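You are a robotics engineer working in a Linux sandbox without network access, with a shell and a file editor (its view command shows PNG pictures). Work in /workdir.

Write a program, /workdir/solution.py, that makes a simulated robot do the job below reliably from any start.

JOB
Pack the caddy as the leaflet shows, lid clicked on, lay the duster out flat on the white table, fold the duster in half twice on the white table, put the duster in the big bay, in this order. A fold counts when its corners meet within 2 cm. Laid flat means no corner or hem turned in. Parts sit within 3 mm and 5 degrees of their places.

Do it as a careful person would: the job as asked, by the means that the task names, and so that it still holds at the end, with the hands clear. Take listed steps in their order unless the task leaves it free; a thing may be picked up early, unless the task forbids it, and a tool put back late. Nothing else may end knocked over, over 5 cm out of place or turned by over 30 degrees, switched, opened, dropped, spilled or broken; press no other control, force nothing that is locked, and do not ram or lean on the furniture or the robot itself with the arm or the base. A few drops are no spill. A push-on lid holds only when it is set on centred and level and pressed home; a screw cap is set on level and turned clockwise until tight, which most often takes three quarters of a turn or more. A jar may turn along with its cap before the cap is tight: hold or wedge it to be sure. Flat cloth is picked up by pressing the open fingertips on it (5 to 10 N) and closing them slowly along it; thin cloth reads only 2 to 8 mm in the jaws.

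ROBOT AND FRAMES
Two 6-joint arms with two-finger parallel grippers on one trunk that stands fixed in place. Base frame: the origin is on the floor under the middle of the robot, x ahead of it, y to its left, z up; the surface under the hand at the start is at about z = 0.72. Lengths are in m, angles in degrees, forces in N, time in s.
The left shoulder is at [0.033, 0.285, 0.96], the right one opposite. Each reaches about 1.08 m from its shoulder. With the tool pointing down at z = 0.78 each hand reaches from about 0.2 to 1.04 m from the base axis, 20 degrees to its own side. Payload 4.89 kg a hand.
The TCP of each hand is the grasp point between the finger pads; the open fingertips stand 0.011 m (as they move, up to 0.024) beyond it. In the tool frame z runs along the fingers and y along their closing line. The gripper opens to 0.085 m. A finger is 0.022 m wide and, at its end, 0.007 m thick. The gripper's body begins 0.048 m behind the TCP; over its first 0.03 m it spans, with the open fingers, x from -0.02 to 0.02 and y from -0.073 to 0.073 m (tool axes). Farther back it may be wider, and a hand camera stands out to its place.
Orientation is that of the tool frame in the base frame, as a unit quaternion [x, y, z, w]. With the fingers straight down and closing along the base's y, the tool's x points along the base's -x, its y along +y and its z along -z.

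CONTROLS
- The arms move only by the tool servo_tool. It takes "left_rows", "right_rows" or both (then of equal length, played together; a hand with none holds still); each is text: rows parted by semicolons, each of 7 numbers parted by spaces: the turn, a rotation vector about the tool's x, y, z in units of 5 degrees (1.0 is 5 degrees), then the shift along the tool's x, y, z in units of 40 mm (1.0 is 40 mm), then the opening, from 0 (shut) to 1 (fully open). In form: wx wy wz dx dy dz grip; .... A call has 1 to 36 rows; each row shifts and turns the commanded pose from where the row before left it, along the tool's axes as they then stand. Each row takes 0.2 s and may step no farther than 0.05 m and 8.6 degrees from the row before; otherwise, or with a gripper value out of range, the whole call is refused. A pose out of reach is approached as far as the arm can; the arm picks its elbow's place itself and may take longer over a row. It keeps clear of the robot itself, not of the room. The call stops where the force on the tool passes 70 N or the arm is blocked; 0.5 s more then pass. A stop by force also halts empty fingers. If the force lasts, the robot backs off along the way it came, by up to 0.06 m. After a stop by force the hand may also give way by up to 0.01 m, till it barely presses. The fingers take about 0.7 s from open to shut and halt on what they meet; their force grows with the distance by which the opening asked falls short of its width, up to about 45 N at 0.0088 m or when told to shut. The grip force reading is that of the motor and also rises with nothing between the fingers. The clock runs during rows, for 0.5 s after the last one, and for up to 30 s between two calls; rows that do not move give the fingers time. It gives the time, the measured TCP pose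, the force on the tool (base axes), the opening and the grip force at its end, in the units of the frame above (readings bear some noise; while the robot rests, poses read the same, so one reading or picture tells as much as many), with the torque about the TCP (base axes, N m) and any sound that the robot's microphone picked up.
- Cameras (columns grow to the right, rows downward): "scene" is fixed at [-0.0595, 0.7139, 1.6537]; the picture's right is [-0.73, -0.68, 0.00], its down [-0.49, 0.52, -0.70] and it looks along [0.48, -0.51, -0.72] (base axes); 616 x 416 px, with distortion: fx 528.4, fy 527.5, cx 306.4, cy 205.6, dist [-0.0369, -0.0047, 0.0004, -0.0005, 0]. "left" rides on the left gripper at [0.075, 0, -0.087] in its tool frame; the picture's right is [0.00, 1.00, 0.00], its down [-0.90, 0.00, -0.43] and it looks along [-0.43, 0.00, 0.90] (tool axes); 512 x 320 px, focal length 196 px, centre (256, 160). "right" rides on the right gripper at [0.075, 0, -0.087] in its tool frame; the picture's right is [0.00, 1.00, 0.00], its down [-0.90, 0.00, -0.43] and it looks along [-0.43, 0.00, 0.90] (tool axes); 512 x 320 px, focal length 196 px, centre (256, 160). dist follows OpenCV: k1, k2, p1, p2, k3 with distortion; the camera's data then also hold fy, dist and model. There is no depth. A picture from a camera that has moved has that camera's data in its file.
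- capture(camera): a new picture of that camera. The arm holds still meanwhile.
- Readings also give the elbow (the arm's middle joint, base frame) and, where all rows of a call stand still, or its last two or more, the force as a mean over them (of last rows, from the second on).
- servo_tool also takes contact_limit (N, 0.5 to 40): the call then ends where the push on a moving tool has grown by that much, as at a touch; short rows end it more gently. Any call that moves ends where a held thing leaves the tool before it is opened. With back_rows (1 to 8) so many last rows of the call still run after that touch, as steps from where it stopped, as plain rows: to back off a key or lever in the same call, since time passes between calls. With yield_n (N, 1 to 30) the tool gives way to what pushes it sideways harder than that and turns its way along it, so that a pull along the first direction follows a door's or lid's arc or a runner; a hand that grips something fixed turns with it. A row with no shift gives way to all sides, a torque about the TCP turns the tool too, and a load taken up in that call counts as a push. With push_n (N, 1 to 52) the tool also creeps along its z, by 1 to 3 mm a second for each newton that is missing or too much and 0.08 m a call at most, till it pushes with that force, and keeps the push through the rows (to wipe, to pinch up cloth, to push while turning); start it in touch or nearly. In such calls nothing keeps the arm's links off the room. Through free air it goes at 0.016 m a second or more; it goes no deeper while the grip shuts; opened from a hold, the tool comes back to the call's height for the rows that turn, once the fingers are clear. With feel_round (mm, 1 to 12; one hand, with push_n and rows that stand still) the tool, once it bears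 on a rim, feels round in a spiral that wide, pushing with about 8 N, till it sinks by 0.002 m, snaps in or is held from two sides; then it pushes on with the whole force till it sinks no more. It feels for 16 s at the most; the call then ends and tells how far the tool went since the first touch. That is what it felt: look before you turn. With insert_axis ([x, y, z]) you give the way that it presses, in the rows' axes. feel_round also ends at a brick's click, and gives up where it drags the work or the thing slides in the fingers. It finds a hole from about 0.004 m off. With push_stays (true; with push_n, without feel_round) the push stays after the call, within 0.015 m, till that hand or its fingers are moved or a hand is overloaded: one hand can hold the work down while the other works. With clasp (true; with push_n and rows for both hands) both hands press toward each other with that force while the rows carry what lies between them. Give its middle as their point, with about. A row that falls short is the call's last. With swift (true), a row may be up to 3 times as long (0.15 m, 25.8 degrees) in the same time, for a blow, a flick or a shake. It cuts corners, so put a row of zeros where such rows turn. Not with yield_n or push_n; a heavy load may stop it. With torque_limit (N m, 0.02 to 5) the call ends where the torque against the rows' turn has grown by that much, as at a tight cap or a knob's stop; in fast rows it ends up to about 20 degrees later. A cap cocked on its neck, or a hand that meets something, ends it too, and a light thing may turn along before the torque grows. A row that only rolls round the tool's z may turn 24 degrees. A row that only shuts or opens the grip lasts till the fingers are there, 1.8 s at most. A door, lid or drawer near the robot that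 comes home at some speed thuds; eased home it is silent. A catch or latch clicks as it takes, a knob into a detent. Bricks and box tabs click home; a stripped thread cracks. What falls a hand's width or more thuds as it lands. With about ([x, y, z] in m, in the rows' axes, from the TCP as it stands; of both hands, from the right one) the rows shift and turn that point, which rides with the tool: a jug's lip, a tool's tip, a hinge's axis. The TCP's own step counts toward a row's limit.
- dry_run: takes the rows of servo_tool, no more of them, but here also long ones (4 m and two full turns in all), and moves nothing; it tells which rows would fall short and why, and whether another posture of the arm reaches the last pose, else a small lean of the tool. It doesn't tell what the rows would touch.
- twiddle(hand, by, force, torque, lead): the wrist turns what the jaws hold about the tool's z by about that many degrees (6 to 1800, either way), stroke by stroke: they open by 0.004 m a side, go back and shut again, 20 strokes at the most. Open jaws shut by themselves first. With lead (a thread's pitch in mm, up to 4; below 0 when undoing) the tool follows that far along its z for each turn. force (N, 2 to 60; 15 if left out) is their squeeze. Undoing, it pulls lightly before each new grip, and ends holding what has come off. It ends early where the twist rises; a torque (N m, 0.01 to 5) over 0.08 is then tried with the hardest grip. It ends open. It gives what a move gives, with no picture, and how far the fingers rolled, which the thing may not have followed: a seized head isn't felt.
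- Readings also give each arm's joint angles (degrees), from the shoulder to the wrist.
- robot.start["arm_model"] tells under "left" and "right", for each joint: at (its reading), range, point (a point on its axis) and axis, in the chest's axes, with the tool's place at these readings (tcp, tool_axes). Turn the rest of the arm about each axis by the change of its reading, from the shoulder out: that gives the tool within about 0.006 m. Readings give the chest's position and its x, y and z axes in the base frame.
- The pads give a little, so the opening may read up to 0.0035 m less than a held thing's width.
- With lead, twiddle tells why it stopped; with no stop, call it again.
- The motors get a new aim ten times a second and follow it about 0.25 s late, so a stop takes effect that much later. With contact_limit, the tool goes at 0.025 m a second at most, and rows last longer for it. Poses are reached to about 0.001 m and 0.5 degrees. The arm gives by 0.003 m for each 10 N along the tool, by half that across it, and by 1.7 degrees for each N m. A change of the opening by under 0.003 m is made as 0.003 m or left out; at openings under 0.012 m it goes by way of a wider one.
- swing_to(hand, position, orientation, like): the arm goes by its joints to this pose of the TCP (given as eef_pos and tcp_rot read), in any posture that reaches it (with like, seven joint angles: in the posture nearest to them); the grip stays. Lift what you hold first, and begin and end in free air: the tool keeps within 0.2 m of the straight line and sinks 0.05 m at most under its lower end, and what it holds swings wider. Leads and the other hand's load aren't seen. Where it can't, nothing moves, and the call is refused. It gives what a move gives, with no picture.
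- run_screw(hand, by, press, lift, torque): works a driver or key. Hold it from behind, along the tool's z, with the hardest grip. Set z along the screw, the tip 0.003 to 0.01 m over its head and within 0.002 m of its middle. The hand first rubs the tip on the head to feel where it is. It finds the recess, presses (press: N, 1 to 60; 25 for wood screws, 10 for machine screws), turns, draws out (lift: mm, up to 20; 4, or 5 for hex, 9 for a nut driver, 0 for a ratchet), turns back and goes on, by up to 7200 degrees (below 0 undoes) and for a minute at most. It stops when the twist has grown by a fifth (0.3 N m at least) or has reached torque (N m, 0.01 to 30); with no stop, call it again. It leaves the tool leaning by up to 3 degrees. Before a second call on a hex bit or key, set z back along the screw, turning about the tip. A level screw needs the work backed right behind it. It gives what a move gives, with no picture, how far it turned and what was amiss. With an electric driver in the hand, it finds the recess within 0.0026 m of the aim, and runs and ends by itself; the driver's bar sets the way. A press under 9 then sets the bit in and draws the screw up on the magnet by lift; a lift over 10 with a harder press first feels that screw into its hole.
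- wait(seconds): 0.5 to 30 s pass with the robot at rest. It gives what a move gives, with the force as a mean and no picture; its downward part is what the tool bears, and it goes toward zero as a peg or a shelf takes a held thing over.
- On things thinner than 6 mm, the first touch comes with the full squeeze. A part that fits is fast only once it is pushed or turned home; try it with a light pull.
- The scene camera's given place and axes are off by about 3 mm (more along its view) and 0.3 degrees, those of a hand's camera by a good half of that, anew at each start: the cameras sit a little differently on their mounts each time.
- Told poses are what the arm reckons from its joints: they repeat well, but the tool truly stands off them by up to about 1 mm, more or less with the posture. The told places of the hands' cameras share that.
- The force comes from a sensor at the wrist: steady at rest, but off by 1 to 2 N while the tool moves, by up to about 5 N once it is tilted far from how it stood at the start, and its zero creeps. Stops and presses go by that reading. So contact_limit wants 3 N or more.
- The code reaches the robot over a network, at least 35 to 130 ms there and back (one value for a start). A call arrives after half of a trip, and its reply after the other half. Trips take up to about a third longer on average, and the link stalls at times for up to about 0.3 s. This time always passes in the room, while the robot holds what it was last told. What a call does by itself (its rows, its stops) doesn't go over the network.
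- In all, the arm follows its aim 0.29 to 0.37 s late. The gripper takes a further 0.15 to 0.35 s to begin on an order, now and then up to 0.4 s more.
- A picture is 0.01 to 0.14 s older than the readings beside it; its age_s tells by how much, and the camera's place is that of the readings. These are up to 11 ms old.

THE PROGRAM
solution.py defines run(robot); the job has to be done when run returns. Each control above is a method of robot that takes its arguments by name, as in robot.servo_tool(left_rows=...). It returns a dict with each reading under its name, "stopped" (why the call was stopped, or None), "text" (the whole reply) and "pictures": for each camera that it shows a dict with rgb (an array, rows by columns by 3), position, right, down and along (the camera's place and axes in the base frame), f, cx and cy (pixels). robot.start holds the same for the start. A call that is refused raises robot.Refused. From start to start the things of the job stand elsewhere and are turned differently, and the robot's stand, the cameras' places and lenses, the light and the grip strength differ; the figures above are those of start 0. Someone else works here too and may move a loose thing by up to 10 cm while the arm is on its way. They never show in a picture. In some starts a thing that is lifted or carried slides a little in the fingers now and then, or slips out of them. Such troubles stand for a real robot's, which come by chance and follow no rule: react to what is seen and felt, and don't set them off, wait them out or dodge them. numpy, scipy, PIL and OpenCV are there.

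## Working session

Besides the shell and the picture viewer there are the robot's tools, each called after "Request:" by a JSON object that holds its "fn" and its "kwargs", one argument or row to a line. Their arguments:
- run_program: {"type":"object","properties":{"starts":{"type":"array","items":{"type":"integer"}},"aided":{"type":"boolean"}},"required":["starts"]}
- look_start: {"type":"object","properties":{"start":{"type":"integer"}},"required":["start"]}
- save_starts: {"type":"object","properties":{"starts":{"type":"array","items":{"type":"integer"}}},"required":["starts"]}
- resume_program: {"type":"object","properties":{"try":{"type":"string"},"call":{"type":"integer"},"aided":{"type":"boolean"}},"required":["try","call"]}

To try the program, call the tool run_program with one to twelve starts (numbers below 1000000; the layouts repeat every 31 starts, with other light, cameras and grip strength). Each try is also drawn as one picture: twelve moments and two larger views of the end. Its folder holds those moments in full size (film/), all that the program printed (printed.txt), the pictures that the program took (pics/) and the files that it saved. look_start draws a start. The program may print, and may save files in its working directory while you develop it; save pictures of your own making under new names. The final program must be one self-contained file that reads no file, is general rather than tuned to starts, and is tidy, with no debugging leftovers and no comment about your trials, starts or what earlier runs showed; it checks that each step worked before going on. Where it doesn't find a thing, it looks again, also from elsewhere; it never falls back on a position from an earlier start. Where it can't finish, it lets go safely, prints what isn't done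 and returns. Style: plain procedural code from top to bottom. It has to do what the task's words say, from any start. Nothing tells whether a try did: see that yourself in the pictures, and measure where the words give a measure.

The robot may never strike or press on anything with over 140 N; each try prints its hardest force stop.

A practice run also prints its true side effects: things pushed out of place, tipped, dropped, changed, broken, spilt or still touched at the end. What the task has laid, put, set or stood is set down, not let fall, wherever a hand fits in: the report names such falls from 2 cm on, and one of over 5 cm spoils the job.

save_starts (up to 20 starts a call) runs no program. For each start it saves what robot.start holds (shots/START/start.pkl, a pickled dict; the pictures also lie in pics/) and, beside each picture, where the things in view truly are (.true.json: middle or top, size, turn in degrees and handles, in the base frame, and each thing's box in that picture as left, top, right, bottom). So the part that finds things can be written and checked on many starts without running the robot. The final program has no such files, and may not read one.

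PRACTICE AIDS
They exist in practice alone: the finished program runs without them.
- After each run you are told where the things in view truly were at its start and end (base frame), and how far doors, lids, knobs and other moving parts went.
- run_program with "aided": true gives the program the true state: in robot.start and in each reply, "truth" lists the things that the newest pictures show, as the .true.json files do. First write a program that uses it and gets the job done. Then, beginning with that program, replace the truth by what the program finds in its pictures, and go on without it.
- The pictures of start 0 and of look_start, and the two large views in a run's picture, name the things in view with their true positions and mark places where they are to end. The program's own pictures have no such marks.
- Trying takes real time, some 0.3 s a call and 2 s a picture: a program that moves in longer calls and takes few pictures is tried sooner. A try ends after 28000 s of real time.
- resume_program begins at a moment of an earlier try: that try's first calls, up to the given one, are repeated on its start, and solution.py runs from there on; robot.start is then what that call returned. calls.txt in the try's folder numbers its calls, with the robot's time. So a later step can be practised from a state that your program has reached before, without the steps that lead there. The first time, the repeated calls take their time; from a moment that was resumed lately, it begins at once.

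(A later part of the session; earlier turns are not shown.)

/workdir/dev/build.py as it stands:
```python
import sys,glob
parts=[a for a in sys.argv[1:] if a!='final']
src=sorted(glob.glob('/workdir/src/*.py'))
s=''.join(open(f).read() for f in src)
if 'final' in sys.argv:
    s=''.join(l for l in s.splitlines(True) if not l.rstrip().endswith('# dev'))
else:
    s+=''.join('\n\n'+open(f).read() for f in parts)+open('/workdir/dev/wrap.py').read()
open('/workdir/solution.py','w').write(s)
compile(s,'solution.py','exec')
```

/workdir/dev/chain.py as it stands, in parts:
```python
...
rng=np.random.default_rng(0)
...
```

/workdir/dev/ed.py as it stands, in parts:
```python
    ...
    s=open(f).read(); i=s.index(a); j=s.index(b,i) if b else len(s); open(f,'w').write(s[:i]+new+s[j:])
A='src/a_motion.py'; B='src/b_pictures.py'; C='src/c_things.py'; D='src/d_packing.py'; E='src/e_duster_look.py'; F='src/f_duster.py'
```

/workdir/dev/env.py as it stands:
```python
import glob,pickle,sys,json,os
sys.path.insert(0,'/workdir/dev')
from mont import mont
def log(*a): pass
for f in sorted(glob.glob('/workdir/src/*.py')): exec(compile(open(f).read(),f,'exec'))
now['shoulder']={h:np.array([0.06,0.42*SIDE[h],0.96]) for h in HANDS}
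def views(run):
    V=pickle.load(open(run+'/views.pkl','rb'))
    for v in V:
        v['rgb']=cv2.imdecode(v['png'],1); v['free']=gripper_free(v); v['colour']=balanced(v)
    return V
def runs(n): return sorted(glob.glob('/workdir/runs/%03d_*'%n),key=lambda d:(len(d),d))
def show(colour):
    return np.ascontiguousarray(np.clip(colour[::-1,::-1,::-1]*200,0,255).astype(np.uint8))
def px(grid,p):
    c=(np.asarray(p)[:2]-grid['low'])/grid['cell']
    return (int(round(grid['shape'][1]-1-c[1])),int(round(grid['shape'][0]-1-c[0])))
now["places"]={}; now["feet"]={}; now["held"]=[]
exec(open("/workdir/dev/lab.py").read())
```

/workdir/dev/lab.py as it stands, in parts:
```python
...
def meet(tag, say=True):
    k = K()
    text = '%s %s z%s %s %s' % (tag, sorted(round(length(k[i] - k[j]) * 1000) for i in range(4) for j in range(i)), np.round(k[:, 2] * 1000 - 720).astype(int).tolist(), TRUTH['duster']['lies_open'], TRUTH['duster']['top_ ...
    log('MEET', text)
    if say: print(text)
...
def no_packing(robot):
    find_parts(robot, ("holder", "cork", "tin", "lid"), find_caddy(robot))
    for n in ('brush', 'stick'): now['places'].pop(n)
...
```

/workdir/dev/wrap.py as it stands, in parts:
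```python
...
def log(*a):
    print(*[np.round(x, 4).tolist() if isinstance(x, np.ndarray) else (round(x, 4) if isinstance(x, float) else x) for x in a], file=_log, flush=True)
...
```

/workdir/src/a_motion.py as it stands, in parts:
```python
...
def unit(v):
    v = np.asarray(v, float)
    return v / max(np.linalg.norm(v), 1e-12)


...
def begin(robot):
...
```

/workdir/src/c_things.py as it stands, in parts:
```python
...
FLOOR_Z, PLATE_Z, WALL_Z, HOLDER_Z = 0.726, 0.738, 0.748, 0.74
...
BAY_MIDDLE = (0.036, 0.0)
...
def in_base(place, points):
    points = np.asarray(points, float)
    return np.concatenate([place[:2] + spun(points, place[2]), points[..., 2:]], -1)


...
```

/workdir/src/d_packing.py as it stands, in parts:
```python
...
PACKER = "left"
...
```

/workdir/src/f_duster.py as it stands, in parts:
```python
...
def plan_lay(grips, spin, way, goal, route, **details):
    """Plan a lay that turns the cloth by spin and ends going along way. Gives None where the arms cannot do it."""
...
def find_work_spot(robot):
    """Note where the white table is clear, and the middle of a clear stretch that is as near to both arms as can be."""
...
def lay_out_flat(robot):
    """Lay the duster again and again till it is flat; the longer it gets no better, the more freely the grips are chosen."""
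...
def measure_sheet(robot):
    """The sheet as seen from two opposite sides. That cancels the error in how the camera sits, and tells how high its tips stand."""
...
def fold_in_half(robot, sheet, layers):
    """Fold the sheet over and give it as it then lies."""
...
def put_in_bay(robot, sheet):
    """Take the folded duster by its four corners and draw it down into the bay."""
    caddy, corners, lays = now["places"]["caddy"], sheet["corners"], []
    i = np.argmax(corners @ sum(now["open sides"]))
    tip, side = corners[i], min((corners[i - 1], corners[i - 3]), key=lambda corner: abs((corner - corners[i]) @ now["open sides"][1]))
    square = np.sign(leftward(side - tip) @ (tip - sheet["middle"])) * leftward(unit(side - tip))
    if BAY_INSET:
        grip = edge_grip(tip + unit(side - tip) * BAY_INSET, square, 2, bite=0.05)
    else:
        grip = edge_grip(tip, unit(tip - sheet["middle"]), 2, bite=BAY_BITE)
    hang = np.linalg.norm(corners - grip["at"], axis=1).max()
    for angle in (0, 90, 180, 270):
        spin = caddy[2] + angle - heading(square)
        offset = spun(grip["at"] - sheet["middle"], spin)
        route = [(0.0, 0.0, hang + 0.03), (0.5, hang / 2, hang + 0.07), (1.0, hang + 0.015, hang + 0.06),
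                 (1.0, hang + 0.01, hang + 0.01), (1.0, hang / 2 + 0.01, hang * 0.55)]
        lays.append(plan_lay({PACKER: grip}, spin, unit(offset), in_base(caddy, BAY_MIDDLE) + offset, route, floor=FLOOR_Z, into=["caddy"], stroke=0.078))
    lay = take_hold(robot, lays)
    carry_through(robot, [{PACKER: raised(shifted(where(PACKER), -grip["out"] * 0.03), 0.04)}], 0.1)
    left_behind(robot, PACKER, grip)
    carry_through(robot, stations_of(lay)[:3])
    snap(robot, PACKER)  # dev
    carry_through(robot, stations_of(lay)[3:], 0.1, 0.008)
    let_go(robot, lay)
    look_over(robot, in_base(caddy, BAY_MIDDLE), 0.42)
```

```bash
cd /workdir; cat src/a_motion.py
```

```text
"""Pack the polishing caddy, then lay out the duster, fold it twice and put it in the big bay."""
import math

import cv2
import numpy as np
from scipy import ndimage
from scipy.optimize import least_squares
from scipy.spatial.transform import Rotation

HANDS = ("left", "right")
SIDE = {"left": 1.0, "right": -1.0}
TABLE_Z = 0.72
FULL_OPEN = 0.085
CAMERA_ON_TOOL = np.array([0.075, 0.0, -0.087])

# What the program knows: the newest readings, what each hand was last told, and what it has seen.
now = {}


class Trouble(Exception):
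    """A step that could not be done."""


# ---------------------------------------------------------------- geometry
# A pose is [x, y, z, yaw, lean x, lean y]: the TCP, the turn about the fingers' axis (0: closing
# along the base's y), and the degrees by which the fingers point ahead and to the left of down.

def unit(v):
    v = np.asarray(v, float)
    return v / max(np.linalg.norm(v), 1e-12)


def length(v):
    return float(np.linalg.norm(v))


def heading(v):
    return math.degrees(math.atan2(v[1], v[0]))


def toward(degrees):
    return np.array([math.cos(math.radians(degrees)), math.sin(math.radians(degrees))])


def leftward(v):
    return np.array([-v[1], v[0]])


def wrap(angle, period=360.0):
    return (angle + period / 2) % period - period / 2


def turn(vector_in_degrees):
    return Rotation.from_rotvec(vector_in_degrees, degrees=True).as_matrix()


def pose(xy, z, yaw=0.0, lean=(0.0, 0.0)):
    return np.array([xy[0], xy[1], z, yaw, lean[0], lean[1]], float)


def raised(p, by):
    return p + [0, 0, by, 0, 0, 0]


def at_height(p, z):
    return raised(p, z - p[2])


def shifted(p, by):
    return p + [by[0], by[1], 0, 0, 0, 0]


def spun(v, degrees):
    v, (c, s) = np.asarray(v, float), toward(degrees)
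    return np.stack([c * v[..., 0] - s * v[..., 1], s * v[..., 0] + c * v[..., 1]], -1)


def axes(p):
    return turn([p[5], -p[4], 0]) @ turn([0, 0, p[3]]) @ np.diag([-1.0, 1.0, -1.0])


def pose_from_axes(position, frame, near_yaw):
    z = frame[:, 2]
    lean = unit(z[:2]) * math.degrees(math.atan2(length(z[:2]), -z[2]))
    upright = turn([lean[1], -lean[0], 0]).T @ frame
    return pose(position, position[2], near_yaw + wrap(heading(-upright[:, 0]) - near_yaw), lean)


def tip_length(width):
    """How far the fingertips stand beyond the TCP at an opening; they swing on an arc."""
    return math.sqrt(0.057 ** 2 - (width / 2 - 0.006) ** 2) - 0.0327


def tips_pose(xy, z, yaw, lean, gap):
    """The pose that puts the lowest edge of the fingertips at height z over xy."""
    p = pose(xy, z, yaw, lean)
    frame = axes(p)
    p[:3] -= frame[:, 2] * tip_length(gap)
    return raised(p, 0.011 * abs(frame[2, 0]) + (gap / 2 + 0.007) * abs(frame[2, 1]))


def arm_stretch(hand, p):
    """For a pose: how far the wrist is from the shoulder, and the angle of the last joint."""
    frame = axes(p)
    wrist = p[:3] - 0.242 * frame[:, 2] - now["shoulder"][hand]
    offset = math.degrees(math.asin(min(1.0, 0.134 / length(wrist[:2]))))
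    ahead = toward(heading(wrist) + SIDE[hand] * offset)
    across = np.append(leftward(ahead), 0.0)
    link = unit(np.cross(frame[:, 2], across))
    inner = wrist - 0.1 * link
    roll = math.degrees(math.atan2(-link @ frame[:, 1], -link @ frame[:, 0]))
    rough = p[3] - heading(ahead)
    return math.hypot(inner[:2] @ ahead, inner[2]), rough + wrap(roll - rough)


def reachable(hand, p):
    stretch, roll = arm_stretch(hand, p)
    return 0.165 < stretch < 0.805 and abs(roll) < 168


def outward(hand, p):
    return unit(p[:2] - now["shoulder"][hand][:2])


def leaned_to_reach(hand, p):
    """The pose, with the fingers pointing away from the shoulder or toward it as far as is needed to reach it."""
    way = outward(hand, p) * (1 if arm_stretch(hand, p)[0] > 0.5 else -1)
    for extra in range(0, 46, 3):
        leaned = np.concatenate([p[:4], p[4:] + extra * way])
        if 0.16 < arm_stretch(hand, leaned)[0] < 0.8:
            break
    return leaned


def level_poses(hand, xy, z, yaw, gap, lean=(0.0, 0.0), stroke=(0.0, 0.0), most=35):
    """The poses that have both fingertips level over xy and stay in reach through a stroke, the most upright first."""
    for extra in sorted(range(-most, most + 1, 5), key=abs):
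        p = tips_pose(xy, z, yaw, np.array(lean) + toward(yaw) * extra, gap)
        if reachable(hand, p) and reachable(hand, shifted(p, stroke)):
            yield p


def level_pose(*arguments):
    return next(level_poses(*arguments), None)


def rest_pose(hand):
    return pose([0.45, 0.45 if hand == "left" else -0.57], 1.08)


# ---------------------------------------------------------------- moving

def note(reply):
    now.update({key: value for key, value in reply.items() if key != "pictures"})
    now["clicks"] += sum(sound in line for line in reply.get("text", "").splitlines() if line.startswith("heard")
                         for sound in ("snap", "click"))
    return reply


def where(hand):
    frame = Rotation.from_quat(now[hand + "_tcp_rot"]).as_matrix()
    return pose_from_axes(np.array(now[hand + "_eef_pos"]), frame, now["yaw"][hand])


def tips(hand):
    p = where(hand)
    return p[:3] + axes(p)[:, 2] * tip_length(width(hand))


def width(hand):
    return now[hand + "_grip_width"]


def force(hand):
    return np.array(now[hand + "_force"])


def row_text(a, b, opening):
    frame = axes(a)
    spin = Rotation.from_matrix(frame.T @ axes(b)).as_rotvec(degrees=True) / 5
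    shift = frame.T @ (b[:3] - a[:3]) / 0.04
    return " ".join("%.5f" % v for v in (*spin, *shift, min(1.0, max(0.0, opening / FULL_OPEN))))


def play(robot, paths, **options):
    """Play, for each hand, a list of (pose, opening), one a row. Gives why it stopped, or None."""
    count = len(next(iter(paths.values())))
    last = {hand: where(hand) for hand in paths}
    for first in range(0, count, 36):
        rows = {}
        for hand, path in paths.items():
            texts = []
            for p, opening in path[first:first + 36]:
                texts.append(row_text(last[hand], p, opening))
                last[hand], now["opening"][hand] = p, opening
            rows[hand + "_rows"] = ";".join(texts)
        reply = note(robot.servo_tool(**rows, **options))
        for hand in paths:
            now["yaw"][hand] = (now["yaw"][hand] + last[hand][3]) / 2
            now["yaw"][hand] = where(hand)[3]
        if reply["stopped"]:
            return reply["stopped"]
    return None


def move(robot, routes, speed=0.22, rest=0, opening=None, **options):
    """Move the hands together through their lists of poses, with a soft start and end."""
    routes = {hand: np.vstack([where(hand), route]) for hand, route in routes.items()}
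    cost = np.zeros(len(next(iter(routes.values()))) - 1)
    for route in routes.values():
        legs = np.diff(route, axis=0)
        turning = np.abs(legs[:, 3]) + np.linalg.norm(legs[:, 4:], axis=1)
        cost = np.maximum(cost, np.maximum(np.linalg.norm(legs[:, :3], axis=1) / (0.2 * speed), turning / 8.3))
    marks = np.concatenate([[0.0], np.cumsum(cost + 1e-6)])
    strides = np.ones(max(1, math.ceil(marks[-1])))
    if marks[-1] > 2:
        strides = np.concatenate([[0.5], strides[1:], [0.5]])
    times = np.cumsum(np.concatenate([strides, np.zeros(rest)])) / strides.sum() * marks[-1]
    paths = {}
    for hand, route in routes.items():
        gap = now["opening"][hand] if opening is None else opening
        paths[hand] = [(p, gap) for p in np.stack([np.interp(times, marks, c) for c in route.T], 1)]
    return play(robot, paths, **options)


def miss(hand, p):
    """How far the hand is from a pose, with 1 degree counted as 1 mm."""
    error = where(hand) - p
    return max(length(error[:3]), length(error[3:]) / 1000)


def go(robot, routes, within=0.008, **options):
    """Move through free air and make sure that the hands got there."""
    stopped = move(robot, routes, **options)
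    if stopped and "left the tool" in stopped and min(now["opening"][hand] for hand in routes) > 0.004:
        stopped = move(robot, routes, **options)
    ends = {hand: np.atleast_2d(route)[-1] for hand, route in routes.items()}
    if not stopped and any(miss(hand, end) > within - 0.002 for hand, end in ends.items()):
        stopped = move(robot, ends, **{**options, "rest": 1})
    if stopped or any(miss(hand, end) > within for hand, end in ends.items()):
        raise Trouble("the arm did not get where it was sent" + (" (%s)" % stopped if stopped else ""))


def set_jaws(robot, hands, opening, rows=1, **options):
    paths = {}
    for hand in hands:
        gaps = np.linspace(min(width(hand), FULL_OPEN), opening, rows + 1)[1:]
        paths[hand] = [(where(hand), gap) for gap in gaps]
    return play(robot, paths, **options)


def begin(robot):
    now.clear()
    now.update({"clicks": 0, "places": {}, "feet": {}, "in holder": {"brush", "stick"}, "packed": [], "jaws off": 0.0, "felt": 0.0,
                "open sides": [], "last way": np.zeros(2)})
    note(robot.start)
    now["mount"] = {hand: np.zeros(6) for hand in HANDS}
    now["yaw"] = {hand: 0.0 for hand in HANDS}
    now["opening"] = {hand: FULL_OPEN for hand in HANDS}
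    chest = np.array(robot.start["chest position"])
    now["shoulder"] = {hand: chest + [0.06, 0.42 * SIDE[hand], 0.0] for hand in HANDS}
```

```bash
cd /workdir; cat dev/ed.py; cat > dev/x4.py <<'E'
def run(robot):
    global ROUNDS, SAME_EDGE, PREPRESS, BAY_INSET
    begin(robot)
    seed = int(robot.start['pictures']['scene']['rgb'].astype(int).sum()); rng = np.random.default_rng(seed)
    ROUNDS = 8; SAME_EDGE = int(rng.integers(2)); PREPRESS = int(rng.integers(2)); BAY_INSET = float(rng.choice([0, 0.045]))
    log('PARAMS', SAME_EDGE, PREPRESS, BAY_INSET)
    no_packing(robot)
    find_work_spot(robot)
    try: lay_out_flat(robot)
    except Trouble as t: log('TROUBLE', t)
    sheet = measure_sheet(robot); meet('flat', False)
    if sheet['area'] < 0.1: return
    sheet = fold_in_half(robot, sheet, 1); meet('fold1', False)
    sheet = fold_in_half(robot, sheet, 2); meet('fold2', False)
    put_in_bay(robot, sheet); meet('bay')
E
python3 - <<'E'
import re
p='src/f_duster.py'; s=open(p).read()
a='''        lays.append(plan_lay({PACKER: grip}, spin, unit(offset), in_base(caddy, BAY_MIDDLE) + offset, route, floor=FLOOR_Z, into=["caddy"], stroke=0.078))'''
b='''        if offset[0] > 0:  # the hand comes in from the near side, away from the leaflet
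            lays.append(plan_lay({PACKER: grip}, spin, unit(offset), in_base(caddy, BAY_MIDDLE) + offset, route, floor=FLOOR_Z, into=["caddy"], stroke=0.078))'''
assert a in s; open(p,'w').write(s.replace(a,b))
E
cat dev/chain.py; cd dev; timeout 500 python3 chain.py 2>&1 | tail -15
```

```text
def sub(f,a,b):
    s=open(f).read(); assert s.count(a)==1,(f,a,s.count(a)); open(f,'w').write(s.replace(a,b))
def cut(f,a,b,new=''):
    s=open(f).read(); i=s.index(a); j=s.index(b,i) if b else len(s); open(f,'w').write(s[:i]+new+s[j:])
A='src/a_motion.py'; B='src/b_pictures.py'; C='src/c_things.py'; D='src/d_packing.py'; E='src/e_duster_look.py'; F='src/f_duster.py'
from env import *
import time
rng=np.random.default_rng(0)
def sheet_of(c):
    c=np.array(c); c=c if signed_area(c)>0 else c[::-1]
    return {'heights':np.zeros(4),'corners':c,'middle':c.mean(0),'sides':np.linalg.norm(np.roll(c,-1,0)-c,axis=1)}
def folded(l):
    t=l['targets']; return sheet_of([t[0],t[1],t[1]-l['way']*0.165,t[0]-l['way']*0.165])
def txt(l): return 'way %4.0f pull %.2f cost %4.1f leans %s'%(heading(l['way']),l.get('note',[0])[0],l['cost'],[int(length(p[4:])) for p in list(l['poses'].values())+list(lay_poses(l).values())])
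for tx,ty,hx,hy in ((.517,-.06,.01,.1),(.617,-.06,.03,.1),(.667,-.01,.02,.03),(.717,-.06,-.04,.12),(.767,-.01,-.01,.08),(.767,.14,-.08,.06),(.817,-.06,0,.04),(.817,-.01,0,.04),(.817,.14,.05,.04),(.867,.04,.01,.1),(.867,.04,.01,.04)):
    caddy=np.array([tx-.109,ty+.27,0.]); now['packed']=list(PARTS); now['places']={}; note_caddy(caddy); now['feet']={n:PARTS[n]['rest'] for n in PARTS}; now['places']['holder']=np.array([tx+hx,ty+hy,10.])
    grid=make_grid([tx-.304,ty-.595],[tx+.304,ty+.14],0.005); P=grid_places(grid); now['clear']=(grid,~((abs(P[...,0]-tx-hx)<.05)&(abs(P[...,1]-ty-hy)<.03)))
    spot=np.array([max(.47,tx-.304+.21),ty+hy-.03-.22]); now['spot']=spot; t0=time.time()
    s=sheet_of(spot+np.array([[-1,-1],[1,-1],[1,1],[-1,1]])*.165+rng.normal(0,.003,(4,2))); out='%.3f %.2f '%(tx,ty)
    now['open sides']=[]; now['last way']=np.array([-1.0,0])
    for n in (1,2):
        L=folding_lays(s,n)
        if not L: out+=' NO FOLD'; break
        l=min(L,key=lambda l:l['cost']); out+=' | (%d) '%len(L)+txt(l); s=folded(l); now['open sides'].append(l['way'])
    else:
        class X(Exception): pass
        def take_hold(r,lays): raise X([l for l in lays if l])
        try: exec('put_in_bay(None,s)',{**globals()}) if 0 else None
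        except X as e: pass
        import env; env.take_hold=take_hold
        try: env.put_in_bay(None,s)
        except X as e: L=e.args[0]; out+=' | (%d) '%len(L)+(txt(min(L,key=lambda l:l['cost'])) if L else '')
    print(out,'%.1fs'%(time.time()-t0))
0.517 -0.06  | (22) way  179 pull 0.04 cost  1.5 leans [0, 0, 0, 0] | (4) way   89 pull 0.00 cost  0.0 leans [0, 0] | (2) way   45 pull 0.00 cost  0.2 leans [0, 0] 0.5s
0.617 -0.06  | (19) way -180 pull 0.00 cost  1.0 leans [0, 0, 0, 0] | (4) way   90 pull 0.00 cost  0.0 leans [0, 0] | (2) way   45 pull 0.00 cost  0.3 leans [0, 0] 0.3s
0.667 -0.01  | (18) way -180 pull 0.00 cost  1.0 leans [0, 0, 0, 0] | (4) way   90 pull 0.00 cost  0.0 leans [0, 0] | (2) way   45 pull 0.00 cost  0.3 leans [0, 0] 0.3s
0.717 -0.06  | (18) way -179 pull 0.00 cost  1.0 leans [0, 0, 0, 0] | (4) way   91 pull 0.00 cost  0.0 leans [0, 0] | (2) way   45 pull 0.00 cost  0.3 leans [0, 0] 0.2s
0.767 -0.01  | (18) way  180 pull 0.00 cost  1.0 leans [0, 0, 0, 0] | (4) way   90 pull 0.00 cost  0.0 leans [0, 0] | (2) way   45 pull 0.00 cost  0.2 leans [0, 0] 0.2s
0.767 0.14  | (24) way  179 pull 0.00 cost  1.0 leans [0, 0, 0, 0] | (4) way   89 pull 0.00 cost  0.0 leans [0, 0] | (2) way   45 pull 0.00 cost  0.2 leans [0, 0] 0.3s
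0.817 -0.06  | (12) way -178 pull 0.00 cost  2.4 leans [0, 35, 0, 0] | (2) way   92 pull 0.00 cost  4.3 leans [0, 0] | (2) way   45 pull 0.00 cost  0.3 leans [0, 0] 0.2s
0.817 -0.01  | (16) way  179 pull 0.00 cost  1.8 leans [0, 20, 0, 0] | (4) way   89 pull 0.00 cost  3.0 leans [0, 0] | (2) way   45 pull 0.00 cost  0.3 leans [0, 0] 0.2s
0.817 0.14  | (19) way -180 pull 0.00 cost  1.0 leans [0, 0, 0, 0] | (4) way   90 pull 0.00 cost  0.0 leans [0, 0] | (2) way   45 pull 0.00 cost  0.3 leans [0, 0] 0.3s
0.867 0.04  | (16) way -180 pull 0.00 cost  1.8 leans [0, 20, 0, 0] | (4) way   90 pull 0.00 cost  1.0 leans [0, 0] | (2) way   45 pull 0.00 cost  0.3 leans [0, 0] 0.3s
0.867 0.04  | (16) way  180 pull 0.00 cost  2.4 leans [0, 35, 0, 0] | (4) way   90 pull 0.00 cost  2.9 leans [0, 0] | (2) way   45 pull 0.00 cost  0.3 leans [0, 0] 0.3s
```

```bash
cd /workdir; python3 dev/build.py dev/lab.py dev/x4.py
```

```text
(no output)
```

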